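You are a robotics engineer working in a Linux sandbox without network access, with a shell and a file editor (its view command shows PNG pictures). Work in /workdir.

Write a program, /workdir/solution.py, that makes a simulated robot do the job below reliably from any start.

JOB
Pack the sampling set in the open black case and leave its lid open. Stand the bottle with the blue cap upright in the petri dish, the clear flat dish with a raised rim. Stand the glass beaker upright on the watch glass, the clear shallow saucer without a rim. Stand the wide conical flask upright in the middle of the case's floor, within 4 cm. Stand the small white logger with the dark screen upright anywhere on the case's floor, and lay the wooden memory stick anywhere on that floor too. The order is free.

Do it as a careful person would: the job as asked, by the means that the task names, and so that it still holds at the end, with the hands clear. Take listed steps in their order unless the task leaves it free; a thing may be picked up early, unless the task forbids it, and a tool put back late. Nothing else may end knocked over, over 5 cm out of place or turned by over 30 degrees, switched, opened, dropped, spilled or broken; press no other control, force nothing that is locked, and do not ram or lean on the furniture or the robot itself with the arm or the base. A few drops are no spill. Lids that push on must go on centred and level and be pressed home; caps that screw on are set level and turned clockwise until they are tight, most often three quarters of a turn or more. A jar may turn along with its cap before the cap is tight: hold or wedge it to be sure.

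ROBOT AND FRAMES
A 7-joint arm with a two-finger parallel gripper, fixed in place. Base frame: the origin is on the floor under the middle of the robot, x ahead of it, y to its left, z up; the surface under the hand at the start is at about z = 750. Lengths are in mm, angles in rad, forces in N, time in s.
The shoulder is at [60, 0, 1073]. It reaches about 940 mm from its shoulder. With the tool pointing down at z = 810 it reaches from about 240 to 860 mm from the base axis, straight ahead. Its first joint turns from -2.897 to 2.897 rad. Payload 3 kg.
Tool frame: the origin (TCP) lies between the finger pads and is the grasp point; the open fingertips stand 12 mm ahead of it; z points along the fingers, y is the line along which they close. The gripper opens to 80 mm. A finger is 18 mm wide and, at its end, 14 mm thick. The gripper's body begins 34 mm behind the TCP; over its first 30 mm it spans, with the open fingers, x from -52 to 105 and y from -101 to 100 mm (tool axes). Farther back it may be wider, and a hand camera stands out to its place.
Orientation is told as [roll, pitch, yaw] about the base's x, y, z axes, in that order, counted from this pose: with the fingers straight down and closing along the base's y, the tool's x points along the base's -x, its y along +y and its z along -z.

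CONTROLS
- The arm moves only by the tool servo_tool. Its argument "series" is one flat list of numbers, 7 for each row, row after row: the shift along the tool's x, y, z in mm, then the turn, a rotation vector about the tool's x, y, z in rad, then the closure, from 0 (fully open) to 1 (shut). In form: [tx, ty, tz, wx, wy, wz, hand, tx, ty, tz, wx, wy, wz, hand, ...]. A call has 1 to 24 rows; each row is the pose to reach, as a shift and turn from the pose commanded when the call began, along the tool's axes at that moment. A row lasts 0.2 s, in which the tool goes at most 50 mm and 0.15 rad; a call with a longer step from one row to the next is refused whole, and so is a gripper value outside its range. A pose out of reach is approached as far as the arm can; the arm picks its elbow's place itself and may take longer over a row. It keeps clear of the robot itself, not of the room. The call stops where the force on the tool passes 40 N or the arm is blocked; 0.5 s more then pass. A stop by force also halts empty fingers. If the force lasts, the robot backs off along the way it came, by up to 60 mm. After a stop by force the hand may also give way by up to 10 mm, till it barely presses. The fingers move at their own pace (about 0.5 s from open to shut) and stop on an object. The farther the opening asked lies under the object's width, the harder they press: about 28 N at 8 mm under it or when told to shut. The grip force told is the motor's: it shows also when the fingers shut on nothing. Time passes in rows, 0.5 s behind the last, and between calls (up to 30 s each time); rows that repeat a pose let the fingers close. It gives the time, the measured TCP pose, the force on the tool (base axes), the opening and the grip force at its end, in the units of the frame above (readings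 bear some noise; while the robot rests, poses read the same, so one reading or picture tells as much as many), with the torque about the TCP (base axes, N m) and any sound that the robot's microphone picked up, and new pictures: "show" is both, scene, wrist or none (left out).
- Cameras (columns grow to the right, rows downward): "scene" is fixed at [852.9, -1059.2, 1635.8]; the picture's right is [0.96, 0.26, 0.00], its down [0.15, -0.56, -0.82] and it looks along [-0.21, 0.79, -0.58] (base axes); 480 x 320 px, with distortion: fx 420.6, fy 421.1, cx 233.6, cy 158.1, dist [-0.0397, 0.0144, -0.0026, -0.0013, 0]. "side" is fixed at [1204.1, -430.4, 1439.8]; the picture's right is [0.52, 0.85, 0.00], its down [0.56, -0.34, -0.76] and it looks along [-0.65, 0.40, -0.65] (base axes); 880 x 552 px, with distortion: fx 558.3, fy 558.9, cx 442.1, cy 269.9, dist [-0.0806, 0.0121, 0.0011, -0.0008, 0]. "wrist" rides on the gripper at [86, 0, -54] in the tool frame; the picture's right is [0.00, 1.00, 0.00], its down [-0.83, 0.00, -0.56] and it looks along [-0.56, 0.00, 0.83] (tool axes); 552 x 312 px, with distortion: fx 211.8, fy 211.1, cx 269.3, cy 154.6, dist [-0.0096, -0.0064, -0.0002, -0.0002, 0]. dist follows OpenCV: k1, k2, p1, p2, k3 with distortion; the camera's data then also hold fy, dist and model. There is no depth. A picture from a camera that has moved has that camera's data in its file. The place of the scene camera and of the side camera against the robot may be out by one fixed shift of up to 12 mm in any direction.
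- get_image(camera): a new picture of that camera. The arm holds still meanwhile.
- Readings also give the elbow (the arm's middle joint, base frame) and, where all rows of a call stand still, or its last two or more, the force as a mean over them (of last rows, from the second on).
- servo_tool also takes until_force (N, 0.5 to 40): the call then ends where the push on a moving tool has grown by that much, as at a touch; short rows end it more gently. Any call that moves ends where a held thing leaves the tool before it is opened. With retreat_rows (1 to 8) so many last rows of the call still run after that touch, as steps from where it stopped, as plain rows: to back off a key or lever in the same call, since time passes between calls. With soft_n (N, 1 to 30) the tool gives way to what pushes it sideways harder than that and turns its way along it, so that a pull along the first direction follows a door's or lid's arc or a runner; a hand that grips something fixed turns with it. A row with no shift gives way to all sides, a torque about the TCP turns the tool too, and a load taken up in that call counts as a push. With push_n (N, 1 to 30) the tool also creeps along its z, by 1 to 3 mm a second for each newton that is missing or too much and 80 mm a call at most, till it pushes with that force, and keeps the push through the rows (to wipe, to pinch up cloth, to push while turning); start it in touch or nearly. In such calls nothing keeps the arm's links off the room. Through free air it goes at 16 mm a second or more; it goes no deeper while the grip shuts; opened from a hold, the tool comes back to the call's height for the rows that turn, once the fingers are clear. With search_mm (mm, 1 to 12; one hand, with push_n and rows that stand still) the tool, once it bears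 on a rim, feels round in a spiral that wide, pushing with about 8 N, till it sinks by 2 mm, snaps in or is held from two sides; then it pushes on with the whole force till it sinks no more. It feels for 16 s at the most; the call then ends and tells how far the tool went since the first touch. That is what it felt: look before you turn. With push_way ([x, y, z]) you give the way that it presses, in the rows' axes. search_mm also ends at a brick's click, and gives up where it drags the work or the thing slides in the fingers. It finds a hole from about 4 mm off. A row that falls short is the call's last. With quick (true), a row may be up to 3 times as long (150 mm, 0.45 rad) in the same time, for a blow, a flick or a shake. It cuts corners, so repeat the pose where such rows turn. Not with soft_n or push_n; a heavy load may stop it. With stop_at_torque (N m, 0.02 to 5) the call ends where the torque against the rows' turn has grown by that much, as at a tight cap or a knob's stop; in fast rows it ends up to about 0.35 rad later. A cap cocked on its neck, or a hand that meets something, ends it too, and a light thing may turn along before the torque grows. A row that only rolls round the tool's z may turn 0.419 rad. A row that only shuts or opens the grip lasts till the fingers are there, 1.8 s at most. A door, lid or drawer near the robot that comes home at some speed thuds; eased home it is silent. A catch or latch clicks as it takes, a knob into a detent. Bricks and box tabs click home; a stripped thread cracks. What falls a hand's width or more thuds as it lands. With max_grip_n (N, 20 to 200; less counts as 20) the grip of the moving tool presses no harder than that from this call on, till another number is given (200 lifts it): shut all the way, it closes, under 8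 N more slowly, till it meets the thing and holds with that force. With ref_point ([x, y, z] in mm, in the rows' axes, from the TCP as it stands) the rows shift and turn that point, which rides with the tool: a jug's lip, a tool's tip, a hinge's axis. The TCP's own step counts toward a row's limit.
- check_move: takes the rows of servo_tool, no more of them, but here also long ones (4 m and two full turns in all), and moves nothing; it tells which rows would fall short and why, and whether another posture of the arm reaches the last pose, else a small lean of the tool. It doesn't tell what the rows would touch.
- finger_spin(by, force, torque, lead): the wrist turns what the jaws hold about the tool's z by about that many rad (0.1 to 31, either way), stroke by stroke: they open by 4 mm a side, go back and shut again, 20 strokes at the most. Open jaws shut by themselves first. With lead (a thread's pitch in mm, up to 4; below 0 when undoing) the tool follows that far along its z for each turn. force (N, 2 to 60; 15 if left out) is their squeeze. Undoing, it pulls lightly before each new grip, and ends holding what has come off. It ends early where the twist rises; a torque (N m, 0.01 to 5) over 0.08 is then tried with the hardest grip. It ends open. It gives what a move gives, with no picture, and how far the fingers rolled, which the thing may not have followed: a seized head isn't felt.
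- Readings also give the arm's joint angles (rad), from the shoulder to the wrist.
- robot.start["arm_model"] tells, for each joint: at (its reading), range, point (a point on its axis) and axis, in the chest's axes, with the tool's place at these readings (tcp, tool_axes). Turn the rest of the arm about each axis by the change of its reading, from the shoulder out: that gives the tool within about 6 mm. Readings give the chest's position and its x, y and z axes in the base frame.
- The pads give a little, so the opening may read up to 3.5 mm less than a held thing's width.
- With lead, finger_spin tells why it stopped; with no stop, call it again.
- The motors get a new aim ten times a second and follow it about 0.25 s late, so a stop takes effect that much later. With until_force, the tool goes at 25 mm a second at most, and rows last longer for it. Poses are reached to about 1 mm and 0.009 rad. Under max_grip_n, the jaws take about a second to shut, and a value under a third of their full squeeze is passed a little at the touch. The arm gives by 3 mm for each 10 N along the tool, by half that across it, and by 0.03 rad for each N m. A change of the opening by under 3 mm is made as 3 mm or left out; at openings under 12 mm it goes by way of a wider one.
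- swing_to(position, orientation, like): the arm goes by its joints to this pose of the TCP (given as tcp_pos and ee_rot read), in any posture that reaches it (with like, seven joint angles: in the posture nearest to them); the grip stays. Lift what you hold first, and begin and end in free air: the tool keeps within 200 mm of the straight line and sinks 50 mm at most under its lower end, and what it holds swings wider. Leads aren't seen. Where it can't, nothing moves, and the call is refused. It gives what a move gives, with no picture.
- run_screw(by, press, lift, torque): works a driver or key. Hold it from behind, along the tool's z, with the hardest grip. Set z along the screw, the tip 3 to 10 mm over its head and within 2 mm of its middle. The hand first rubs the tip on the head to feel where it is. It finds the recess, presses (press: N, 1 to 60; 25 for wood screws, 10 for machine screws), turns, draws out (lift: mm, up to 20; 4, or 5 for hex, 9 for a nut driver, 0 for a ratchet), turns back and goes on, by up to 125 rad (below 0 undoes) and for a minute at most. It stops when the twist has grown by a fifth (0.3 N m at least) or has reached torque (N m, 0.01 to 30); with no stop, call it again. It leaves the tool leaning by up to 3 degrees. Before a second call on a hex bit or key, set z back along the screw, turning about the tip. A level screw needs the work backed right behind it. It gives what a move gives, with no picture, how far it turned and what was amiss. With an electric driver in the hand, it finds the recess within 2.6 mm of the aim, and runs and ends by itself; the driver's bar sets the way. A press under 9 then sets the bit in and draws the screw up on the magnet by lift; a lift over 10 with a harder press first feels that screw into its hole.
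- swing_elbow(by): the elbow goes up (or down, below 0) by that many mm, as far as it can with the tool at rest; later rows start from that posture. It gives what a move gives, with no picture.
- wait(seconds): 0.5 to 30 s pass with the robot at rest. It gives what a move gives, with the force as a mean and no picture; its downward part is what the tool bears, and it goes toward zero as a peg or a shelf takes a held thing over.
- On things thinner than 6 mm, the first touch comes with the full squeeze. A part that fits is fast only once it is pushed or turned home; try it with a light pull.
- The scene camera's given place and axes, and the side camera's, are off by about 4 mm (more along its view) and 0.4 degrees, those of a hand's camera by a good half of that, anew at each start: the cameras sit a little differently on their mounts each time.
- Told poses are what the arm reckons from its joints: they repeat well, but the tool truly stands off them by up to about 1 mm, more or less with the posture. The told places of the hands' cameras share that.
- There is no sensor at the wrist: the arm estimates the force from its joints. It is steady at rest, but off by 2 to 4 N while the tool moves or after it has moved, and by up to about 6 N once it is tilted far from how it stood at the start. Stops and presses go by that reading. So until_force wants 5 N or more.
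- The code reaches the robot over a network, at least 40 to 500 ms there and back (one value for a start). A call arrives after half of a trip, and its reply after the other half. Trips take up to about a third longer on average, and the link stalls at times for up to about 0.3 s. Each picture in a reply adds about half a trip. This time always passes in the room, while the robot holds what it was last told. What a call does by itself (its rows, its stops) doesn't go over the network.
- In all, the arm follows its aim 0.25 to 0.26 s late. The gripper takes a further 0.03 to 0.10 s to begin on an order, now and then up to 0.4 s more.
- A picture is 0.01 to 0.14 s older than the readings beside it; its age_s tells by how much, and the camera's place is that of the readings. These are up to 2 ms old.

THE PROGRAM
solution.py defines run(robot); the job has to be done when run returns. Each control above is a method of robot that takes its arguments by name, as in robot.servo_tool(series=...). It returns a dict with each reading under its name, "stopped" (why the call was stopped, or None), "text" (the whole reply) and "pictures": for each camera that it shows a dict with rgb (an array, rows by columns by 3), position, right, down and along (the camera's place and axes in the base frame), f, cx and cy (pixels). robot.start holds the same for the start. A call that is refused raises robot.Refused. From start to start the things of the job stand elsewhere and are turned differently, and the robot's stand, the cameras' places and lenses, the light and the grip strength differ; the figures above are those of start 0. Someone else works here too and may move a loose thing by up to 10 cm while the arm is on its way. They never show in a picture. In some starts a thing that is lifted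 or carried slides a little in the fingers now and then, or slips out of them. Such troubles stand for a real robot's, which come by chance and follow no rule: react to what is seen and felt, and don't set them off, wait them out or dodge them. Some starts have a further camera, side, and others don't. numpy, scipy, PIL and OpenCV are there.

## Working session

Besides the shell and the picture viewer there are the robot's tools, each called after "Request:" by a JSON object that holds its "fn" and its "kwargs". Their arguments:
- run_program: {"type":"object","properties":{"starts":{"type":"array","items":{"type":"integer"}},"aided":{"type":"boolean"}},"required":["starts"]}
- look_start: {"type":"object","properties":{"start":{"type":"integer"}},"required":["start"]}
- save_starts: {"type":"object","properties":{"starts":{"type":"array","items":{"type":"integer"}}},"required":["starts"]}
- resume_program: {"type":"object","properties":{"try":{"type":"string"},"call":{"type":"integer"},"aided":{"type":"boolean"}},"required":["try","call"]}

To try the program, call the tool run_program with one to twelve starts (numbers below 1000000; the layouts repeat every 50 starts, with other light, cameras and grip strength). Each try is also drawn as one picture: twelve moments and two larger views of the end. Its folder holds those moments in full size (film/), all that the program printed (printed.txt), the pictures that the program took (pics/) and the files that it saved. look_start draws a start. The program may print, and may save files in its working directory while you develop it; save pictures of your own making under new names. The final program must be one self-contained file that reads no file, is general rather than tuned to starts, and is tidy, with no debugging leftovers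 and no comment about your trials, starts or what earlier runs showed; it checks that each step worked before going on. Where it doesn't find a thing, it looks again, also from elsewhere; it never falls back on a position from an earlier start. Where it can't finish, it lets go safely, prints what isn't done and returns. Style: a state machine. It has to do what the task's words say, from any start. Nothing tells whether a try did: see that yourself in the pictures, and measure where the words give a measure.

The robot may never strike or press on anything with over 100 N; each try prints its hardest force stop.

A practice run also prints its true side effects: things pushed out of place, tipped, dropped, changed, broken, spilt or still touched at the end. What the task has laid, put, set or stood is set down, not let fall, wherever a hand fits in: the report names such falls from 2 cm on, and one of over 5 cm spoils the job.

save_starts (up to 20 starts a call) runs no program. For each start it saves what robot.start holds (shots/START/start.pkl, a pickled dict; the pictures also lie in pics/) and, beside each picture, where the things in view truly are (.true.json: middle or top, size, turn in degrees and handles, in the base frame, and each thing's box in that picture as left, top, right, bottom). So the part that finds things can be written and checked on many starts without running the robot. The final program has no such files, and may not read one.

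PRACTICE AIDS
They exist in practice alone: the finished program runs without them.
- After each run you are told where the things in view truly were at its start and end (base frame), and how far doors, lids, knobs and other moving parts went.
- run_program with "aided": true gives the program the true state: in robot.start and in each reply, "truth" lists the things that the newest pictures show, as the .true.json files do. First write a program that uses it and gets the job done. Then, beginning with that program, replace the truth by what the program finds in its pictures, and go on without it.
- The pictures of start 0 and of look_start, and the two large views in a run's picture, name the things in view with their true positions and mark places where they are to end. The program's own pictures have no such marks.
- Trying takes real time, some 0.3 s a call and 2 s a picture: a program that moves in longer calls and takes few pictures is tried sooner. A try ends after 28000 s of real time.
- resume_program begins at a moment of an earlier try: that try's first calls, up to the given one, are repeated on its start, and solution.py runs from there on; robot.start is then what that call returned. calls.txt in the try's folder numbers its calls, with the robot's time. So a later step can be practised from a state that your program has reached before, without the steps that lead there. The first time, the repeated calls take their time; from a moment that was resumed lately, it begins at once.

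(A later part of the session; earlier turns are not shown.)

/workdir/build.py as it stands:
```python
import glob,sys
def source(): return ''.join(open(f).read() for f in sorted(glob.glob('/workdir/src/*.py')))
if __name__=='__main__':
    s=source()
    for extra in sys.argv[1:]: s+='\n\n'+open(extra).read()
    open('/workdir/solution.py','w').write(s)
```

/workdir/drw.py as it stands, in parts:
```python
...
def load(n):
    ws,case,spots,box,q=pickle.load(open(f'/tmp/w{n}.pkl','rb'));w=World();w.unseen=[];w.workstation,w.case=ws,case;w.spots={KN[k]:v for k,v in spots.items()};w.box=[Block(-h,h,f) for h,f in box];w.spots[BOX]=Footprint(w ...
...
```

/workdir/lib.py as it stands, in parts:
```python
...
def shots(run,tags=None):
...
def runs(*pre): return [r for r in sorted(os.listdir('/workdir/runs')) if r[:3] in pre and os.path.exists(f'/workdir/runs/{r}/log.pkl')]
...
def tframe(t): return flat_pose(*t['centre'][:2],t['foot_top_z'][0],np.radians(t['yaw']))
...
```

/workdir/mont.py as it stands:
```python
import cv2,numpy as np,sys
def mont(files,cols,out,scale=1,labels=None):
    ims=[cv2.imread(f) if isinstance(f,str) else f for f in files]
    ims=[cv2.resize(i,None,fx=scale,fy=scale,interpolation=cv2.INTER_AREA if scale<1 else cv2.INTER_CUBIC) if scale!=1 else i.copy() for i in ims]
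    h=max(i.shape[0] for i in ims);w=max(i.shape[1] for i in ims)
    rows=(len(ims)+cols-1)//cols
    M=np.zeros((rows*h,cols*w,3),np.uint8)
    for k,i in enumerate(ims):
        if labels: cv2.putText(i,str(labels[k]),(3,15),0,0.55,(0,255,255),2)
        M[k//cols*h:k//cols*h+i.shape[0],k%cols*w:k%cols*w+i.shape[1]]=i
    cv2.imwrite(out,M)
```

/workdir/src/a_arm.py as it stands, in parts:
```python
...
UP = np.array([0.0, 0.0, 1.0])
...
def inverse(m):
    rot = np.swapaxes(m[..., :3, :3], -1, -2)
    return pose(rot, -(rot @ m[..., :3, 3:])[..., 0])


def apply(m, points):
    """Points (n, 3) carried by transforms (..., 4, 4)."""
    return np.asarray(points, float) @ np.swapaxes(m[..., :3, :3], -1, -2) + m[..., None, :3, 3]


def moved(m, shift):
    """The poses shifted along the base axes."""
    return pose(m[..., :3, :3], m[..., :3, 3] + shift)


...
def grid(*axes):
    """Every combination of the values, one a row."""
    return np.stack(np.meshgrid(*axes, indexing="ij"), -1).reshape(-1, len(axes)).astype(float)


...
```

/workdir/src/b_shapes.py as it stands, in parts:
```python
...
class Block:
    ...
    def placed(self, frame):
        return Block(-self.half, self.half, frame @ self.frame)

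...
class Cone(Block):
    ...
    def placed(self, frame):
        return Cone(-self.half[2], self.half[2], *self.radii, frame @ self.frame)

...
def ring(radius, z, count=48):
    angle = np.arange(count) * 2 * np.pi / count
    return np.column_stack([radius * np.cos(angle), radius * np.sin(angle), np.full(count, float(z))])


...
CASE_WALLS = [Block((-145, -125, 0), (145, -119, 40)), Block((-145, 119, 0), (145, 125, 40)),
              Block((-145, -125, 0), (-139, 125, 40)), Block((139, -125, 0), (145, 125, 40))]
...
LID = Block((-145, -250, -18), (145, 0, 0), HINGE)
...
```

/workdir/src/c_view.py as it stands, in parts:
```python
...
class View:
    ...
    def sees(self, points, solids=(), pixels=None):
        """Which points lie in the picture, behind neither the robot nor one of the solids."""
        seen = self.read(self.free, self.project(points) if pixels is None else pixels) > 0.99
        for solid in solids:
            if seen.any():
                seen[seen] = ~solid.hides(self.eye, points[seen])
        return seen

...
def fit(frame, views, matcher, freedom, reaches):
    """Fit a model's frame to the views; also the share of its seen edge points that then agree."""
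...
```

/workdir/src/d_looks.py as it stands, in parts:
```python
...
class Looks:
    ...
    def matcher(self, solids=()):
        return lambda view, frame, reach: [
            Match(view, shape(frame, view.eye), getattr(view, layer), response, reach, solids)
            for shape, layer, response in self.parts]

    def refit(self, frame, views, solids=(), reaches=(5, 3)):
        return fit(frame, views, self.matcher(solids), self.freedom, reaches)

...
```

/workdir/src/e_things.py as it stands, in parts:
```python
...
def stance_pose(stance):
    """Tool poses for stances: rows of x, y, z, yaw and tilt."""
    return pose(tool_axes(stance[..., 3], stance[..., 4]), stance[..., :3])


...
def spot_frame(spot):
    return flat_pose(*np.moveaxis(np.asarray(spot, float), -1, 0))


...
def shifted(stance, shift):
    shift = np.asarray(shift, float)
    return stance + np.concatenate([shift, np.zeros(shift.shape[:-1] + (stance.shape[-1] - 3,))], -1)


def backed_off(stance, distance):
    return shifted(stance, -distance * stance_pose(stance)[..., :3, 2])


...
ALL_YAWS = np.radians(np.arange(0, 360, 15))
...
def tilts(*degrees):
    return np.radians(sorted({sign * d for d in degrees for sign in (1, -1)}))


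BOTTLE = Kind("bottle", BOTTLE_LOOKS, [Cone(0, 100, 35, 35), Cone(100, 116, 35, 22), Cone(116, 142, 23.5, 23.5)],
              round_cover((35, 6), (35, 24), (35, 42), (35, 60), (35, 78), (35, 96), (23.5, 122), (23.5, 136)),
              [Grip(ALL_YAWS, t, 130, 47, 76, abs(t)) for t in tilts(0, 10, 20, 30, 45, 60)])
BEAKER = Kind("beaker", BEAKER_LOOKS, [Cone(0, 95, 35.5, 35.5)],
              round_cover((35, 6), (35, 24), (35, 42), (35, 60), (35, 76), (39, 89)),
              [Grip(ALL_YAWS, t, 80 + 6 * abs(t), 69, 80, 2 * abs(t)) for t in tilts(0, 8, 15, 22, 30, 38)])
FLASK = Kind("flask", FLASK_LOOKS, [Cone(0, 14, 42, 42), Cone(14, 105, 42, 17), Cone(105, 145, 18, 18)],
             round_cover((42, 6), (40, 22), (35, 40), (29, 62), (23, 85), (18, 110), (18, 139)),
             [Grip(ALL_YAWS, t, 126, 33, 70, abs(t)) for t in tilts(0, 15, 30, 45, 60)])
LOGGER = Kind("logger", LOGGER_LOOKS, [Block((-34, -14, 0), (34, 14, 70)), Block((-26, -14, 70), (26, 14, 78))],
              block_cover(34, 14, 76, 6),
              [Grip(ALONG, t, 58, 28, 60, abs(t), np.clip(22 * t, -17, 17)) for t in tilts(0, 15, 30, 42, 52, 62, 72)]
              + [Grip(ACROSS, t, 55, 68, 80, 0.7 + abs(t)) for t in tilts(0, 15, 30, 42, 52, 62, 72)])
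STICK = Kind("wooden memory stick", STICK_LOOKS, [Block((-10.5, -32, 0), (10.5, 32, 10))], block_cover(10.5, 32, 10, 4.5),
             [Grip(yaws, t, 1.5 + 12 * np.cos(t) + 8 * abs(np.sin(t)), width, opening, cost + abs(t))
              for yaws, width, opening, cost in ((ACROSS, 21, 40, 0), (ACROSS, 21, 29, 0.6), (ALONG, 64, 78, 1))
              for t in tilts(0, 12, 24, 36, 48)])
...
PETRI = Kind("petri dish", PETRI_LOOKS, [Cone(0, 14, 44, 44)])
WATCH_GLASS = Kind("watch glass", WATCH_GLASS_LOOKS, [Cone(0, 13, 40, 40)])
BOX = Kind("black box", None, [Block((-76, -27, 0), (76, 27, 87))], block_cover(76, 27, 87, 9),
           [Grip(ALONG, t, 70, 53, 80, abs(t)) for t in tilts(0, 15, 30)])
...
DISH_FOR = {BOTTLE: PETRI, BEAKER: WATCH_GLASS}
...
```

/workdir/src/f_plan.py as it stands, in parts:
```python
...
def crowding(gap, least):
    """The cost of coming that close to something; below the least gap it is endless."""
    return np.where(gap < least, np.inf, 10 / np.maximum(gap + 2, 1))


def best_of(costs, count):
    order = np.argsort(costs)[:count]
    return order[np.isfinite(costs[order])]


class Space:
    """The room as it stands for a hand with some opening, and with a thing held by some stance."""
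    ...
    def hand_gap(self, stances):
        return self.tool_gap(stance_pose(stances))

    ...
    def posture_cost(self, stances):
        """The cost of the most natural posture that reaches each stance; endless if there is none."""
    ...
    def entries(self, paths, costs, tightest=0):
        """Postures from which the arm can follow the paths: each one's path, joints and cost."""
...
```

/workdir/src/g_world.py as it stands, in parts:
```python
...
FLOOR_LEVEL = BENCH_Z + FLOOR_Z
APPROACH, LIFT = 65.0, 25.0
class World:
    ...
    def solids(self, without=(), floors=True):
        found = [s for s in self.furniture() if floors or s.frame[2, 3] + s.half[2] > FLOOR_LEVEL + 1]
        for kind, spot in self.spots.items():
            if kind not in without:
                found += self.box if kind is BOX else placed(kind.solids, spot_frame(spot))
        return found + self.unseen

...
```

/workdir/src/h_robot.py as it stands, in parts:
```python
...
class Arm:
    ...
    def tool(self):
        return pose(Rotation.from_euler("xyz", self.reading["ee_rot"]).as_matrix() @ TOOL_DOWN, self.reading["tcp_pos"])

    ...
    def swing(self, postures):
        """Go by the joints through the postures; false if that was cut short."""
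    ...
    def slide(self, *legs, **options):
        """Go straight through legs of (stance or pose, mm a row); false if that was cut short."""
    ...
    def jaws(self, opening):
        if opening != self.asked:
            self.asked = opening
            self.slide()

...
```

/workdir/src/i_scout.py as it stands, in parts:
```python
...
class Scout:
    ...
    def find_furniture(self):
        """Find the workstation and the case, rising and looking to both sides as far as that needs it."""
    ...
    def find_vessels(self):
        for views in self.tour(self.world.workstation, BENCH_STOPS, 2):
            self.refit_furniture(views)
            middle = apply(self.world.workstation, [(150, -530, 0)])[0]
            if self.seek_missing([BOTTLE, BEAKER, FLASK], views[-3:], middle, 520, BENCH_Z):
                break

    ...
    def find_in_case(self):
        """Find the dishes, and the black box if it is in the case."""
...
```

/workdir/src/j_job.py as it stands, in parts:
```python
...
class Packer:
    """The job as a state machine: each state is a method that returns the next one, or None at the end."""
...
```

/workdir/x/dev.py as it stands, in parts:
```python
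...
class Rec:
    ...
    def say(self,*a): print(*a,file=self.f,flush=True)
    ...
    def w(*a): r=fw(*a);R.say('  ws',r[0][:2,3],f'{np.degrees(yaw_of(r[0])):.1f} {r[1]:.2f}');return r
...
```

```bash
cd /workdir && cat src/d_looks.py; sed -n '1,/^class Match/p' src/c_view.py
```

```text
# ---------------------------------------------------------------- how the things look

def body(corners, count=48):
    return lambda frame, eye: outline(apply(frame, corners), eye, count)


def hoop(radius, z, count=48):
    return lambda frame, eye: ring_edges(frame, radius, z, count)


def front(corners, count=32):
    """The outline of a face that shows only from the frame's -y."""
    def edges(frame, eye):
        facing = unit(frame[:3, 3] - eye) @ frame[:3, 1] > 0.25
        return outline(apply(frame, corners), eye, count) if facing else np.zeros((3, 0, 3))
    return edges


def patch_clue(layer, low, high, z, radius):
    """Where a patch of that radius, z over the ground, is high in one of the view's layers."""
    def clue(view, chart, ground, solids):
        flat, seen = chart.lay(view, np.clip((getattr(view, layer) - low) / (high - low), 0, 1), ground + z, solids)
        sigma = radius / 2 / chart.cell
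        return blur(flat, sigma) - 0.6 * blur(flat, 3 * sigma), seen
    return clue


def ring_clue(radius, z, contrast, scale):
    """Where a ring of that radius, z over the ground, stands out by some contrast across it."""
    def clue(view, chart, ground, solids):
        fine = chart.cell * view.focal[0] / max(view.eye[2] - np.median(ground) - z, 60)
        flat, seen = chart.lay(view, blur(view.tone, 0.45 * fine + 0.1), ground + z, solids)
        seen = cv2.erode(seen, np.ones((5, 5)))
        bands = [chart.shifts(flat, ring(radius + step, 0, 32)) for step in (-4, 0, 4)]
        masks = chart.shifts(seen, ring(radius, 0, 32))
        total = sum(np.clip(contrast(*band) / scale, 0, 1) * mask for *band, mask in zip(*bands, masks))
        return blur(total / (sum(masks) + 4), 0.7), sum(masks) / 32
    return clue


class Looks:
    """Clues to where a thing may be, the turns worth trying, the least fit, and its parts: edges, layer and response."""

    def __init__(self, clues, turns, least, *parts):
        self.clues, self.least, self.parts = clues, least, parts
        self.yaws = np.arange(turns) * 2 * np.pi / turns
        self.freedom = LEVEL if turns > 1 else SLIDE

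    def matcher(self, solids=()):
        return lambda view, frame, reach: [
            Match(view, shape(frame, view.eye), getattr(view, layer), response, reach, solids)
            for shape, layer, response in self.parts]

    def refit(self, frame, views, solids=(), reaches=(5, 3)):
        return fit(frame, views, self.matcher(solids), self.freedom, reaches)

    def search(self, views, chart, ground, allowed, solids=(), count=9):
        """The frame on the ground's allowed cells that fits the views best, and how well."""
        clues = [clue(view, chart, ground, solids) for clue in self.clues for view in views]
        score = sum(value * seen for value, seen in clues) / (sum(seen for _, seen in clues) + 0.5)
        solids = [s for s in solids if any(s.hides(v.eye, chart.points(ground + 9)[::8, ::8]).any() for v in views)]
        fits = [self.refit(flat_pose(*chart.xy[at], ground[at], yaw), views, solids, (5, 3) if len(self.yaws) == 1 else (9, 6))
                for at, _ in chart.peaks(score * allowed, count, 18) for yaw in self.yaws]
        fits = [self.refit(frame, views, solids) for _, frame in distinct([f[::-1] for f in fits], 3, 0.1, 3)]
        return max(fits, key=lambda f: f[1])


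def lathe(*rings):
    return np.vstack([ring(radius, z) for radius, z in rings])


def upright_slab(half_x, half_z, radius, z, *ys):
    return rounded(half_x, half_z, radius, *ys)[:, [0, 2, 1]] + z * UP


def spout_yaw(frame, views):
    """The way in which the beaker's rim bulges."""
    score, steps = np.zeros(72), np.arange(72)
    for view in views:
        circles = np.array([apply(frame, ring(radius, 94, 72)) for radius in np.arange(28, 45, 0.5)])
        tone = view.read(blur(view.tone, 0.6), view.project(circles))
        lines = ridge(tone[:-12], tone[6:-6], tone[12:]).clip(0) * view.sees(circles[16])
        rim = median_filter(lines[:11].argmax(0), 15, mode="wrap")
        for k, bulge in ((-2, 3), (-1, 6), (0, 8), (1, 6), (2, 3)):
            score += np.roll((lines[rim + bulge, steps] - lines[rim, steps]) / (lines.max(0) + 0.05), k)
    return yaw_of(frame) + np.radians(5 * np.argmax(score))


def lighter_inside(inner, middle, outer):
    return np.maximum(inner, middle) - outer


def unlike_inside(inner, middle, outer):
    return np.abs(inner - outer)


BOTTLE_LOOKS = Looks([patch_clue("blue", 0.15, 0.35, 135, 22)], 1, 0.55,
                     (body(lathe((23.3, 116), (23.3, 141.3))), "blue", step_down(0.2)),
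                     (body(lathe((34, 1), (35, 6), (35, 96)), 24), "tone", any_step(0.06)))
BEAKER_LOOKS = Looks([ring_clue(34.5, 94, ridge, 0.07)], 1, 0.55, (hoop(34.1, 93.3), "tone", line(0.08)),
                     (body(lathe((33.5, 0.5), (35.3, 88)), 24), "tone", any_step(0.06)))
FLASK_LOOKS = Looks([ring_clue(16.2, 143, ridge, 0.06), ring_clue(41.5, 3, unlike_inside, 0.05)], 1, 0.55,
                    (hoop(16.2, 143, 32), "tone", line(0.06)),
                    (body(lathe((41.5, 0), (41.2, 8.5), (19, 100)), 32), "tone", any_step(0.05)))
LOGGER_LOOKS = Looks([patch_clue("tone", 0.55, 0.8, 74, 14)], 12, 0.55,
                     (body(upright_slab(34, 37.3, 12, 38, -13.5, 13.5)), "tone", step_down(0.15)),
                     (front(upright_slab(30, 34, 9.5, 38, -14)), "tone", step_up(0.2)))
STICK_LOOKS = Looks([patch_clue("wood", 0.15, 0.35, 8, 12)], 12, 0.5,
                    (body(rounded(11, 26.3, 3, 1.5, 9.5) - (0, 6.3, 0), 40), "wood", step_down(0.2)),
                    (body(grid([-6, 6], [20, 32], [3, 7]), 10), "tone", step_down(0.15)))
WHITE_STICK_LOOKS = Looks([patch_clue("tone", 0.55, 0.8, 7, 10)], 12, 0.62,
                          (body(rounded(9.5, 16.5, 3, 1.5, 7) - (0, 6, 0), 36), "tone", step_down(0.2)),
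                          (body(grid([-6, 6], [10.5, 22.5], [2, 6]), 10), "tone", step_down(0.15)))
PETRI_LOOKS = Looks([ring_clue(44, 10, lighter_inside, 0.03)], 1, 0.35,
                    (body(lathe((44.3, 1.5), (44, 14))), "tone", step_down(0.03)), (hoop(43.5, 13), "tone", line(0.03)))
WATCH_GLASS_LOOKS = Looks([ring_clue(38.5, 11, lighter_inside, 0.03)], 1, 0.4, (hoop(40, 11.2), "tone", step_down(0.03)))


# ---------------------------------------------------------------- pictures

def blur(image, sigma):
    return cv2.GaussianBlur(image, (0, 0), sigma)


def told_frame(picture):
    axes = np.array([picture[k] for k in ("right", "down", "along")]).T
    return pose(Rotation.from_matrix(axes).as_matrix(), picture["position"])


class View:
    """One picture with its camera, and the parts of it that the robot itself doesn't cover."""

    def __init__(self, picture, joints, opening, on_wrist_at=None):
        self.on_wrist = on_wrist_at is not None
        self.frame = on_wrist_at if self.on_wrist else told_frame(picture)
        self.focal = np.array([picture["f"], picture.get("fy", picture["f"])])
        self.centre = np.array([picture["cx"], picture["cy"]])
        self.dist = np.array(picture.get("dist", np.zeros(5)), float)
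        self.rgb = np.asarray(picture["rgb"], np.float32)
        self.free = self.unmasked(link_frames(joints), opening)
        grey = self.rgb.mean(2)
        light = (grey > np.percentile(grey, 80)) & (grey < 250) & (self.free > 0)
        self.white = np.median(self.rgb[light], 0) if light.sum() > 50 else np.full(3, 200.0)
        self.white = (self.white * max(1.0, 150 / self.white.mean())).astype(np.float32)
        self.grey = grey / self.white.mean()
        self.tone, self.shade = np.sqrt(self.grey + 0.02), np.log(self.grey + 0.08)
        red, green, blue = np.moveaxis(blur(self.rgb, 0.6) / self.white, 2, 0)
        self.blue = (blue - np.maximum(red, green)) / (blue + 0.08)
        self.wood = np.minimum(red - blue, 2.5 * np.minimum(green - blue, red - green)) / (red + 0.08)

    @property
    def eye(self):
        return self.frame[:3, 3]

    def unmasked(self, frames, opening):
        hand = hand_balls(opening)[:-3]
        centres, radii = apply(frames[7], hand[:, :3]), hand[:, 3] + 1.5
        if not self.on_wrist:
            arm, arm_radii = arm_balls(frames)
            trunk = np.vstack([segment(SHOULDER - 330 * UP, SHOULDER, 6), segment(SHOULDER, frames[2, :3, 3], 5)])
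            centres = np.vstack([centres, arm, trunk])
            radii = np.concatenate([radii, arm_radii, np.full(len(trunk), 95.0)])
        free = np.ones(self.rgb.shape[:2], np.float32)
        depth = (centres - self.eye) @ self.frame[:3, 2]
        for pixel, radius, z in zip(self.project(centres), radii, depth):
            if z > 25 and pixel[0] > -5000:
                cv2.circle(free, tuple(int(v) for v in np.round(pixel)), int(radius * self.focal[0] / z + 1), 0, -1)
        free[:2], free[-2:], free[:, :2], free[:, -2:] = 0, 0, 0, 0
        return free

    def project(self, points):
        """Pixels of the points; those well outside the lens's field land far off the picture."""
        p = (points - self.eye) @ self.frame[:3, :3]
        depth = np.maximum(p[..., 2], 1e-3)
        x, y = p[..., 0] / depth, p[..., 1] / depth
        r = x * x + y * y
        k1, k2, p1, p2, k3 = self.dist
        gain = 1 + r * (k1 + r * (k2 + r * k3))
        bent = np.stack([x * gain + 2 * p1 * x * y + p2 * (r + 2 * x * x),
                         y * gain + 2 * p2 * x * y + p1 * (r + 2 * y * y)], -1)
        return np.where((r < 3)[..., None], self.centre + self.focal * bent, -1e4)

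    def on_level(self, pixels, z):
        """Where the pixels' rays meet the level z."""
        matrix = np.array([[self.focal[0], 0, self.centre[0]], [0, self.focal[1], self.centre[1]], [0, 0, 1]])
        flat = cv2.undistortPoints(np.asarray(pixels, float).reshape(-1, 1, 2), matrix, self.dist)[:, 0]
        rays = np.column_stack([flat, np.ones(len(flat))]) @ self.frame[:3, :3].T
        return self.eye + rays * ((z - self.eye[2]) / np.minimum(rays[:, 2], -1e-3))[:, None]

    @staticmethod
    def read(image, pixels):
        """The image's values at the pixels (..., 2), zero outside."""
        flat = pixels.reshape(-1, 2).astype(np.float32)
        spare = 512 - len(flat) % 512
        rows = np.vstack([flat, np.zeros((spare, 2), np.float32)]).reshape(-1, 512, 2)
        values = cv2.remap(image, rows, None, cv2.INTER_LINEAR).reshape((-1,) + image.shape[2:])
        return values[:len(flat)].reshape(pixels.shape[:-1] + image.shape[2:])

    def sees(self, points, solids=(), pixels=None):
        """Which points lie in the picture, behind neither the robot nor one of the solids."""
        seen = self.read(self.free, self.project(points) if pixels is None else pixels) > 0.99
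        for solid in solids:
            if seen.any():
                seen[seen] = ~solid.hides(self.eye, points[seen])
        return seen

    def darkness(self):
        return np.clip((0.62 - blur(self.grey, 0.8)) / 0.3, 0, 1)


class Chart:
    """A level grid of cells round a point, on which pictures are laid flat."""

    def __init__(self, middle, reach, cell):
        self.cell = cell
        steps = np.arange(-round(reach / cell), round(reach / cell) + 1) * cell
        self.xy = np.stack(np.meshgrid(middle[0] + steps, middle[1] + steps), -1)
        self.shape = self.xy.shape[:2]

    def points(self, z):
        return np.dstack([self.xy, np.broadcast_to(z, self.shape)])

    def lay(self, view, image, z, solids=()):
        """The image as it falls on the level z, and the cells that the view sees."""
        points = self.points(z)
        pixels = view.project(points)
        return view.read(image, pixels), view.sees(points, solids, pixels).astype(np.float32)

    def shifts(self, layer, offsets):
        """For each offset, the layer's values at that offset from every cell."""
        steps = np.round(np.asarray(offsets)[:, :2] / self.cell).astype(int)
        pad = np.abs(steps).max()
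        wide = np.pad(layer, pad)
        return [wide[y:y + self.shape[0], x:x + self.shape[1]] for x, y in steps + pad]

    def peaks(self, score, count=1, apart=0.0):
        """The cells and values of the highest scores, each that far from the better ones."""
        found = []
        for _ in range(count):
            at = np.unravel_index(np.argmax(score), self.shape)
            if score[at] > 0 or not found:
                found.append((at, float(score[at])))
                score = np.where(np.abs(self.xy - self.xy[at]).max(-1) < apart, 0, score) if count > 1 else score
        return found


def search_pattern(views, pattern, chart, allowed, count=12):
    """The level poses at which a pattern of (points, weight) best matches the pictures' dark parts."""
    layers = {}
    maps = [view.darkness() - 0.5 for view in views]
    for z in {p[2] for points, _ in pattern for p in points}:
        laid = [chart.lay(view, image, BENCH_Z + z) for view, image in zip(views, maps)]
        layers[z] = sum(value * seen for value, seen in laid) / (sum(seen for _, seen in laid) + 0.5)
    found = []
    for yaw in np.radians(np.arange(0, 360, 5)):
        score = 0
        for points, weight in pattern:
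            turned = points @ turn(2, yaw).T
            for z in set(points[:, 2]):
                score = score + sum(chart.shifts(layers[z], turned[points[:, 2] == z])) * weight / len(points)
        for at, value in chart.peaks(np.where(allowed(yaw), score, -np.inf)):
            found.append((value, flat_pose(*chart.xy[at], BENCH_Z, yaw)))
    return distinct(found, 20, 0.15, count)


def distinct(scored, apart, turned, count):
    """The best of the (score, frame) pairs, leaving out those close to a better one."""
    kept = []
    for score, frame in sorted(scored, key=lambda pair: -pair[0]):
        if len(kept) < count and not any(np.linalg.norm(frame[:3, 3] - other[:3, 3]) < apart
                                         and np.abs(frame[:3, :3] - other[:3, :3]).max() < turned
                                         for _, other in kept):
            kept.append((score, frame))
    return kept


# ---------------------------------------------------------------- fitting outlines to pictures

def block_edges(block, eye, spacing=9.0):
    """Points on those edges of a block that face the eye: places, directions, and ways out of the block."""
    local_eye = block.local(eye)
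    found = [np.zeros((0, 9))]
    for axis in range(3):
        i, j = (axis + 1) % 3, (axis + 2) % 3
        length = block.half[axis] - 4
        for si, sj in grid([-1, 1], [-1, 1]):
            if si * local_eye[i] > block.half[i] or sj * local_eye[j] > block.half[j]:
                rows = np.zeros((int(2 * length / spacing) + 2, 9))
                rows[:, axis], rows[:, 3 + axis] = np.linspace(-length, length, len(rows)), 1
                rows[:, [i, j]], rows[:, [6 + i, 6 + j]] = (si * block.half[i], sj * block.half[j]), (si, sj)
                found.append(rows)
    rows = np.vstack(found)
    rot = block.frame[:3, :3]
    return apply(block.frame, rows[:, :3]), rows[:, 3:6] @ rot.T, rows[:, 6:] @ rot.T


def ring_edges(frame, radius, z, count=48):
    out = ring(1, 0, count) @ frame[:3, :3].T
    return apply(frame, ring(radius, z, count)), np.cross(frame[:3, 2], out), out


def outline(corners, eye, count=60):
    """Points along the outline of a convex body, as the eye sees it: places, directions and ways out."""
    rays = corners - eye
    flat = rays @ np.linalg.svd(rays.mean(0)[None])[2].T
    if np.ptp(np.sign(flat[:, 0])) or np.abs(flat[:, 0]).min() < 10:
        return np.zeros((3, 0, 3))
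    flat = flat[:, 1:] / flat[:, :1]
    order = cv2.convexHull(flat.astype(np.float32), returnPoints=False)[:, 0]
    order = np.append(order, order[0])
    run = np.append(0, np.cumsum(np.linalg.norm(np.diff(flat[order], axis=0), axis=1)))
    side, share = np.divmod(np.interp((np.arange(count) + 0.5) / count * run[-1], run, np.arange(len(run))), 1)
    first, second = corners[order[side.astype(int)]], corners[order[side.astype(int) + 1]]
    points, along = first + share[:, None] * (second - first), unit(second - first)
    out = unit(np.cross(along, points - eye))
    return points, along, out * np.sign(((points - corners.mean(0)) * out).sum(1))[:, None]


class Match:
```

```bash
cd /workdir && cat > t22.py <<'E'
from lib import *
from mont import mont
TN={'stick':('wooden memory stick',STICK),'logger':('room logger',LOGGER),'beaker':('lab beaker',BEAKER),'bottle':('water bottle',BOTTLE),'flask':('conical flask',FLASK)}
HELD=(20,20,20,0,0,0)
def inhand(kind,view,frame,tool):
    side=np.cross(tool[:3,1],UP)
    m=kind.looks.matcher()
    fits=[fit(moved(frame,a*side+b*UP),[view],m,HELD,(9,6,3)) for a,b in grid([-12,-6,0,6,12],[0,-6,-12,-18,-24,-30])]
    return fit(frame,[view],m,HELD,(4,3)),max(fits,key=lambda f:f[1])
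ims=[]
for run in runs(*sys.argv[1:]):
    W=pickle.load(open(f'runs/{run}/worlds.pkl','rb'))
    for s in shots(run):
        if not s['tag'].startswith('carry'): continue
        name,kind=TN[s['tag'].split()[1]];d=[x for x in W if x['n']<=s['n']][-1]
        frame=s['tool']@inverse(stance_pose(d['held']));t=s['all'][name];v=s['view']
        (f0,g0),(f1,g1)=inhand(kind,v,frame,s['tool'])
        tr=tframe(t)[:3,3]
        o=f"{run[-3:]} {kind.name[:6]} t{np.degrees(d['held'][4]):3.0f} true{(tr-frame[:3,3]).round()} near {g0:.2f} {(f0[:3,3]-tr).round()} best {g1:.2f} {(f1[:3,3]-tr).round()}"
        if kind in DISH_FOR:
            dish=DISH_FOR[kind];fr=spot_frame(d['spots'][dish.name]);bl=placed(CASE_WALLS+[LID],d['case'])+placed(kind.solids,frame)
            f,g=dish.looks.refit(fr,[v],bl);vis=v.sees(apply(fr,ring(dish.radius,12)),bl).mean()
            gs=[dish.looks.refit(moved(fr,(*x[:2],0)),[v],bl)[1] for x in ring(25,0,8)]
            o+=f' dish {g:.2f} vis {vis:.2f} sh {np.linalg.norm((f-fr)[:3,3]):.1f} false {max(gs):.2f}'
        print(o,flush=True)
E
export OMP_NUM_THREADS=1 OPENBLAS_NUM_THREADS=1; (python t22.py 009 > /tmp/a.txt & python t22.py 010 > /tmp/b.txt; wait); cat /tmp/a.txt /tmp/b.txt | sort -k2,2 -s | tr -s ' '
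```

```text
101 beaker t 38 true[ 1. 2. -0.] near 0.56 [-1. -1. 0.] best 0.55 [-0. -1. 3.] dish 0.62 vis 0.33 sh 1.1 false 0.32
103 beaker t-15 true[0. 1. 1.] near 0.31 [-2. 1. 1.] best 0.29 [-2. 1. 2.] dish 0.72 vis 0.54 sh 2.5 false 0.39
104 beaker t-15 true[ 0. -1. 0.] near 0.37 [-1. 3. 1.] best 0.39 [-1. 3. 1.] dish 0.72 vis 0.52 sh 1.5 false 0.29
109 beaker t-15 true[-1. 1. -0.] near 0.24 [ 2. -1. 1.] best 0.30 [ 1. -0. 2.] dish 0.73 vis 0.52 sh 0.5 false 0.28
113 beaker t-15 true[-2. -1. -0.] near 0.42 [-0. 1. 2.] best 0.43 [-0. 1. 2.] dish 0.72 vis 0.52 sh 0.7 false 0.30
114 beaker t-15 true[-1. -1. -0.] near 0.27 [-1. 1. 1.] best 0.33 [-1. 1. 2.] dish 0.72 vis 0.54 sh 1.3 false 0.45
115 beaker t-15 true[-1. -2. -1.] near 0.31 [1. 3. 2.] best 0.39 [1. 3. 3.] dish 0.72 vis 0.54 sh 0.3 false 0.33
119 beaker t-22 true[ 1. 2. -0.] near 0.35 [-0. -2. 1.] best 0.60 [-0. -2. 2.] dish 0.74 vis 0.58 sh 1.1 false 0.29
102 beaker t 38 true[-2. -1. -1.] near 0.60 [2. 1. 3.] best 0.60 [2. 1. 3.] dish 0.66 vis 0.40 sh 1.1 false 0.36
126 beaker t 38 true[-1. 1. 0.] near 0.40 [ 1. -1. 1.] best 0.52 [2. 0. 0.] dish 0.50 vis 0.25 sh 2.1 false 0.19
136 beaker t-30 true[-2. -0. 1.] near 0.24 [ 2. -0. -1.] best 0.29 [ 3. -0. 1.] dish 0.64 vis 0.35 sh 1.7 false 0.26
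143 beaker t-30 true[ 1. -1. -0.] near 0.20 [-1. 0. -0.] best 0.31 [-1. -1. 3.] dish 0.66 vis 0.42 sh 0.2 false 0.23
150 beaker t-22 true[-2. 0. 0.] near 0.32 [ 1. -0. 1.] best 0.48 [ 1. -1. 2.] dish 0.32 vis 0.60 sh 0.4 false 0.30
151 beaker t-22 true[2. 1. 0.] near 0.29 [-3. -2. 1.] best 0.41 [-2. -2. 2.] dish 0.75 vis 0.58 sh 0.8 false 0.16
103 bottle t-20 true[-1. -0. -0.] near 0.59 [-2. 1. 1.] best 0.59 [-2. 1. 1.] dish 0.52 vis 0.44 sh 1.7 false 0.45
104 bottle t-20 true[ 0. -1. -0.] near 0.58 [-2. 2. 1.] best 0.58 [-2. 2. 1.] dish 0.50 vis 0.40 sh 1.2 false 0.45
109 bottle t-20 true[ 1. -1. 1.] near 0.54 [-3. 1. 1.] best 0.56 [-4. 1. 1.] dish 0.55 vis 0.42 sh 1.0 false 0.24
113 bottle t-20 true[-0. 0. -0.] near 0.52 [-3. -1. 0.] best 0.56 [-3. -1. 0.] dish 0.55 vis 0.38 sh 1.3 false 0.24
114 bottle t-20 true[-1. -0. 0.] near 0.64 [-1. -1. 1.] best 0.64 [-1. -1. 1.] dish 0.57 vis 0.44 sh 0.9 false 0.39
115 bottle t-20 true[ 0. 0. -1.] near 0.50 [-1. 2. 1.] best 0.49 [-1. 2. 2.] dish 0.46 vis 0.50 sh 1.2 false 0.26
119 bottle t-20 true[-1. -0. -2.] near 0.61 [ 1. -2. 2.] best 0.62 [ 1. -2. 2.] dish 0.49 vis 0.46 sh 0.7 false 0.23
102 bottle t 60 true[ 0. 0. -1.] near 0.61 [ 0. -0. 2.] best 0.61 [ 0. -0. 2.] dish 0.00 vis 0.00 sh 0.0 false 0.00
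117 bottle t-20 true[ 1. -0. -0.] near 0.63 [2. 0. 1.] best 0.63 [2. 0. 1.] dish 0.54 vis 0.56 sh 0.8 false 0.25
118 bottle t-30 true[ 0. -0. -0.] near 0.65 [ 0. -2. 1.] best 0.65 [ 0. -2. 1.] dish 0.33 vis 0.15 sh 0.2 false 0.26
126 bottle t-20 true[ 0. 0. -0.] near 0.59 [-1. -2. 2.] best 0.59 [-1. -2. 2.] dish 0.52 vis 0.42 sh 1.1 false 0.22
136 bottle t-30 true[-0. -1. 0.] near 0.55 [ 1. -1. 0.] best 0.57 [ 2. -1. 0.] dish 0.22 vis 0.10 sh 9.8 false 0.31
143 bottle t 45 true[-1. 1. -0.] near 0.42 [ 1. -1. 3.] best 0.43 [ 1. -1. 3.] dish 0.51 vis 0.29 sh 1.3 false 0.28
150 bottle t-20 true[-0. 1. -0.] near 0.59 [-0. -2. 1.] best 0.59 [-0. -2. 1.] dish 0.55 vis 0.50 sh 0.9 false 0.25
151 bottle t 45 true[ 1. 0. -0.] near 0.55 [-1. -0. 2.] best 0.54 [-1. -0. 2.] dish 0.30 vis 0.21 sh 2.2 false 0.19
101 flask t 30 true[-0. -0. 0.] near 0.62 [ 0. 0. -2.] best 0.62 [-0. 0. -1.]
103 flask t 0 true[ 0. -1. -1.] near 0.52 [1. 1. 1.] best 0.53 [1. 1. 1.]
104 flask t 0 true[-0. -0. -1.] near 0.46 [ 1. 0. -0.] best 0.52 [ 1. -0. -1.]
109 flask t 0 true[ 1. -2. 0.] near 0.48 [ 0. 0. -1.] best 0.52 [ 0. 0. -1.]
113 flask t 0 true[ 1. 1. -0.] near 0.49 [ 0. -0. -1.] best 0.52 [ 0. -0. -1.]
114 flask t-15 true[ 1. -0. 1.] near 0.46 [-0. -0. -0.] best 0.55 [ 1. 17. -2.]
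115 flask t 0 true[-1. -1. -0.] near 0.54 [ 1. -0. -0.] best 0.55 [ 2. -0. -0.]
119 flask t 30 true[ 0. 0. -1.] near 0.55 [-1. 1. 1.] best 0.58 [-1. 1. 1.]
102 flask t-15 true[ 1. 0. -0.] near 0.47 [-1. 0. -0.] best 0.58 [-0. -0. 3.]
118 flask t 0 true[-0. -0. -1.] near 0.50 [ 1. -0. 2.] best 0.56 [ 1. -0. 0.]
126 flask t 0 true[-0. 1. 0.] near 0.46 [-0. -1. -0.] best 0.55 [-0. -0. 1.]
136 flask t 30 true[-2. 1. -0.] near 0.58 [1. 0. 0.] best 0.66 [ 1. 1. -2.]
143 flask t 30 true[ 1. 0. -1.] near 0.57 [-1. -1. -0.] best 0.60 [-1. -1. 0.]
150 flask t 0 true[ 1. -1. -1.] near 0.60 [-0. 0. -0.] best 0.62 [-0. 0. -0.]
151 flask t 30 true[-0. 1. 0.] near 0.55 [-0. -1. -0.] best 0.60 [-1. -1. 0.]
101 logger t 30 true[ 0. 1. -0.] near 0.58 [-0. -1. 1.] best 0.58 [-0. -1. 1.]
103 logger t 15 true[-1. 0. 0.] near 0.67 [ 0. -0. 1.] best 0.70 [ 0. -0. 1.]
104 logger t-15 true[-1. 1. -0.] near 0.56 [ 0. -0. 0.] best 0.56 [ 0. -0. 0.]
109 logger t-42 true[ 0. -0. -0.] near 0.59 [-1. -1. -0.] best 0.59 [-1. -1. -0.]
113 logger t 42 true[-0. -0. -1.] near 0.64 [0. 0. 2.] best 0.68 [0. 0. 1.]
114 logger t-42 true[ 1. -1. 1.] near 0.49 [-1. 0. -1.] best 0.49 [-1. 0. -1.]
115 logger t 62 true[-1. 0. 0.] near 0.74 [1. 0. 1.] best 0.74 [1. 0. 1.]
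119 logger t 52 true[-0. 0. -0.] near 0.57 [1. 0. 1.] best 0.57 [1. 0. 1.]
102 logger t 52 true[-0. -1. -0.] near 0.72 [-1. 1. 1.] best 0.72 [-0. -0. 1.]
117 logger t 30 true[ 1. -1. -1.] near 0.63 [0. 0. 1.] best 0.63 [0. 0. 1.]
118 logger t-42 true[ 0. 1. -0.] near 0.56 [-1. -1. 1.] best 0.57 [-1. -1. 1.]
126 logger t-30 true[ 0. 0. -1.] near 0.53 [-0. -1. 2.] best 0.64 [-1. -1. 2.]
136 logger t-15 true[-1. -0. -2.] near 0.71 [ 1. -1. 1.] best 0.71 [ 1. -1. 1.]
143 logger t-42 true[-1. 3. 0.] near 0.61 [ 1. -3. 0.] best 0.61 [ 1. -3. 1.]
150 logger t 30 true[-0. -1. -0.] near 0.65 [0. 1. 2.] best 0.65 [-0. 1. 2.]
151 logger t-30 true[ -3. -12. -33.] near 0.20 [ 2. 6. 31.] best 0.73 [ 0. -2. 2.]
101 wooden t 12 true[0. 1. 0.] near 0.50 [ 2. -1. -3.] best 0.49 [ 2. -1. -3.]
103 wooden t 0 true[ 1. -0. 1.] near 0.61 [-0. 1. 0.] best 0.59 [0. 0. 0.]
104 wooden t 0 true[-0. -0. -0.] near 0.58 [-1. 1. -0.] best 0.58 [-1. 1. -1.]
109 wooden t 0 true[ 0. -0. -0.] near 0.60 [-0. 0. 1.] best 0.61 [-0. 0. 1.]
113 wooden t-12 true[-1. 1. 0.] near 0.67 [-5. -1. -3.] best 0.67 [-5. -1. -3.]
114 wooden t 0 true[ 1. -1. -0.] near 0.50 [-0. 0. 1.] best 0.50 [-0. 0. 1.]
115 wooden t-12 true[-0. 0. 1.] near 0.56 [ 0. -0. 0.] best 0.57 [ 0. -0. 1.]
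119 wooden t-24 true[-0. 0. 1.] near 0.43 [ 1. 1. -1.] best 0.42 [ 1. 1. -1.]
102 wooden t-12 true[ 0. -2. -0.] near 0.57 [ 1. -2. 2.] best 0.57 [ 1. -2. 2.]
117 wooden t 12 true[-0. -0. -2.] near 0.58 [ 2. -1. -1.] best 0.62 [ 2. -1. -1.]
118 wooden t 0 true[-1. 0. 1.] near 0.44 [ 0. -0. -0.] best 0.50 [ 0. -1. -0.]
126 wooden t 0 true[ 0. 0. -3.] near 0.54 [-0. -1. 0.] best 0.52 [-0. -2. 0.]
136 wooden t 12 true[-0. -0. 0.] near 0.53 [-0. -1. -1.] best 0.53 [-0. -1. -1.]
143 wooden t-12 true[-1. 1. 0.] near 0.45 [-2. 0. -1.] best 0.48 [-3. 1. -1.]
150 wooden t 0 true[-0. -0. -0.] near 0.56 [-0. 1. 0.] best 0.56 [-0. 1. 0.]
151 wooden t-12 true[ 2. -0. -1.] near 0.49 [ 2. -2. 4.] best 0.50 [ 2. -2. 4.]
```

```bash
cd /workdir && cat > x/drag.py <<'E'
def plan_drag(world, kind, point, way, joints):
    stances = grid(*point[:, None], ALL_YAWS, tilts(0, 12, 24, 36))
    stances[:, 2] += 12 * np.cos(stances[:, 4]) + 8 * np.abs(np.sin(stances[:, 4]))
    paths = np.stack([backed_off(stances, APPROACH), backed_off(stances, APPROACH / 2), stances, shifted(stances, way),
                      backed_off(shifted(stances, way), APPROACH)], 1)
    space = Space(world.solids(without=[kind], floors=False), 0)
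    cost = crowding(space.hand_gap(paths).min(1), 3) + 2 * np.abs(stances[:, 4]) + space.posture_cost(stances)
    keep = best_of(cost, 20)
    index, postures, cost = space.entries(paths[keep], cost[keep], 2)
    route = Space(world.solids(), 0).route(joints, postures, cost)
    return route and (route[0], paths[keep[index[route[1]]], 2])
E
cat x/dev.py >> x/drag.py; cat >> x/drag.py <<'E'
def run(robot):
    np.set_printoptions(suppress=True,precision=1,linewidth=250)
    R=Rec(robot);P=Packer(R);P.scout.find_furniture();P.scout.find_vessels();P.world.unseen=[];P.scout.find_in_case();w,arm=P.world,P.arm
    ax=w.case[:3,:3]
    for kind,z,way in ((BOX,50,(0,-12,0)),(WATCH_GLASS,2,(-30,-5,0)),(PETRI,2,(10,-30,0))):
        if kind not in w.spots: continue
        way=ax@way;pl=plan_drag(w,kind,np.array([*w.spots[kind][:2],FLOOR_LEVEL+z]),way,arm.joints);R.say(kind.name,pl and np.degrees(pl[1][3:]),way)
        if not pl: continue
        arm.jaws(0);arm.swing(pl[0]);arm.slide((backed_off(pl[1],12),8),until_force=8)
        arm.slide((shifted(pl[1],5*UP),3),(shifted(pl[1],-8*UP),1),until_force=5)
        R.wait(seconds=0.5)
        arm.slide((moved(arm.aim,way),3))
        arm.slide((backed_off(arm.stance,APPROACH),12))
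        R.say({n:t.get('centre') for n,t in R.T.items() if n in('watch glass','petri dish','small black box','tool case body')})
E
python build.py x/drag.py
```

```text
(no output)
```

Request:
{"fn": "run_program", "kwargs": {"starts": [152], "aided": true}}

```text
start 152: the program ran to its end; ended at 40 s after 24 calls; force stops 0; side effects: none; picture: runs/011_start152/film.png
truly, at the start (base frame, mm): wooden memory stick middle [361.0, 668.0, 851.0], turned -155.0 degrees; tool case top [597.0, 202.0, 754.0], turned 99.0 degrees; room logger middle [613.0, 722.0, 884.0], turned -12.0 degrees; water bottle middle [371.0, 141.0, 818.0], turned -93.0 degrees; petri dish middle [544.0, 103.0, 761.0], turned -171.0 degrees; lab beaker middle [358.0, 253.0, 797.0], turned 133.0 degrees; watch glass middle [516.0, 281.0, 759.0], turned -171.0 degrees; conical flask middle [395.0, -69.0, 822.0], turned -111.0 degrees; cap middle [371.0, 141.0, 879.0], turned -93.0 degrees; tool case lid middle [461.0, 181.0, 933.0], turned to 100.0 degrees (shut 0.0, open 100.0); 10 mm spanner middle [447.0, 128.0, 753.0], turned -72.0 degrees; tool case middle [597.0, 202.0, 770.0], turned 99.0 degrees
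truly, at the end (base frame, mm): wooden memory stick middle [361.0, 668.0, 851.0], turned -155.0 degrees; tool case top [597.0, 202.0, 754.0], turned 99.0 degrees; room logger middle [613.0, 722.0, 884.0], turned -12.0 degrees; water bottle middle [371.0, 141.0, 818.0], turned -93.0 degrees; petri dish middle [544.0, 103.0, 761.0], turned -171.0 degrees; lab beaker middle [358.0, 253.0, 797.0], turned 133.0 degrees; watch glass middle [516.0, 281.0, 759.0], turned -171.0 degrees; conical flask middle [395.0, -69.0, 822.0], turned -111.0 degrees; black box lid middle [643.0, 263.0, 789.0], turned -86.0 degrees; small black box middle [643.0, 264.0, 777.0], turned -86.0 degrees; tool case middle [597.0, 202.0, 770.0], turned 99.0 degrees; vial cap middle [800.0, 247.0, 782.0], turned 0.0 degrees; sample vial middle [800.0, 247.0, 768.0], turned 0.0 degrees; vial cap middle [800.0, 204.0, 782.0], turned 0.0 degrees; sample vial middle [800.0, 204.0, 768.0], turned 0.0 degrees; vial cap middle [843.0, 204.0, 782.0], turned 0.0 degrees
truly, parts that move: tool case lid turns from 0 (shut) to 100 (open) degrees: 100 at the start, 100 to 100 on the way, 100 at the end; sys key slides from 0 (shut) to 3 (open) mm: -0 at the start, -0 to -0 on the way, -0 at the end; menu key slides from 0 (shut) to 3 (open) mm: -0 at the start, -0 to -0 on the way, -0 at the end; fn key slides from 0 (shut) to 3 (open) mm: -0 at the start, -0 to -0 on the way, -0 at the end; second ctrl key slides from 0 (shut) to 3 (open) mm: -0 at the start, -0 to -0 on the way, -0 at the end; space key slides from 0 (shut) to 3 (open) mm: -0 at the start, -0 to -0 on the way, -0 at the end; second alt key slides from 0 (shut) to 3 (open) mm: -0 at the start, -0 to -0 on the way, -0 at the end; alt key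 slides from 0 (shut) to 3 (open) mm: -0 at the start, -0 to -0 on the way, -0 at the end
```

```bash
cd /workdir && sed -n '/^black box/,$p' runs/011_start152/log.txt | cut -c1-170
```

```text
black box [30. 12.] [11.9  1.8  0. ]
    17 servo 27 [592.7, 238.5, 995.4] [-0.4, 1.4, 1.1] 0.0 19.5  
    18 swing 29 [653.9, 269.7, 940.9] [-0.3, 0.6, -0.1] 0.0 19.5  
    19 swing 30 [653.7, 270.4, 880.9] [-0.5, 0.1, 0.3] 0.0 19.7  
    20 servo 32 [644.5, 265.0, 829.3] [-0.1, 0.6, 1.3] 0.0 19.7  
    21 servo 35 [642.4, 263.8, 816.4] [-0.7, 0.6, 2.7] 0.0 19.5 stopped in row 13: the force on the tool changed by as much as was asked; the commanded pose now lie 
    22 wait 36 [642.5, 263.9, 816.5] [-0.3, 0.8, 2.2] 0.0 19.6  
    23 servo 38 [653.8, 265.5, 816.4] [-0.2, -0.2, -0.2] 0.0 19.4  
    24 servo 40 [665.6, 271.9, 879.5] [-0.3, 0.0, -1.5] 0.0 19.2  
{'petri dish': [544.0, 103.0, 761.0], 'watch glass': [516.0, 281.0, 759.0], 'tool case body': [597.0, 202.0, 770.0], 'small black box': [643.0, 264.0, 777.0]}
watch glass None [  9.5 -28.9   0. ]
petri dish None [28.1 14.5  0. ]
```

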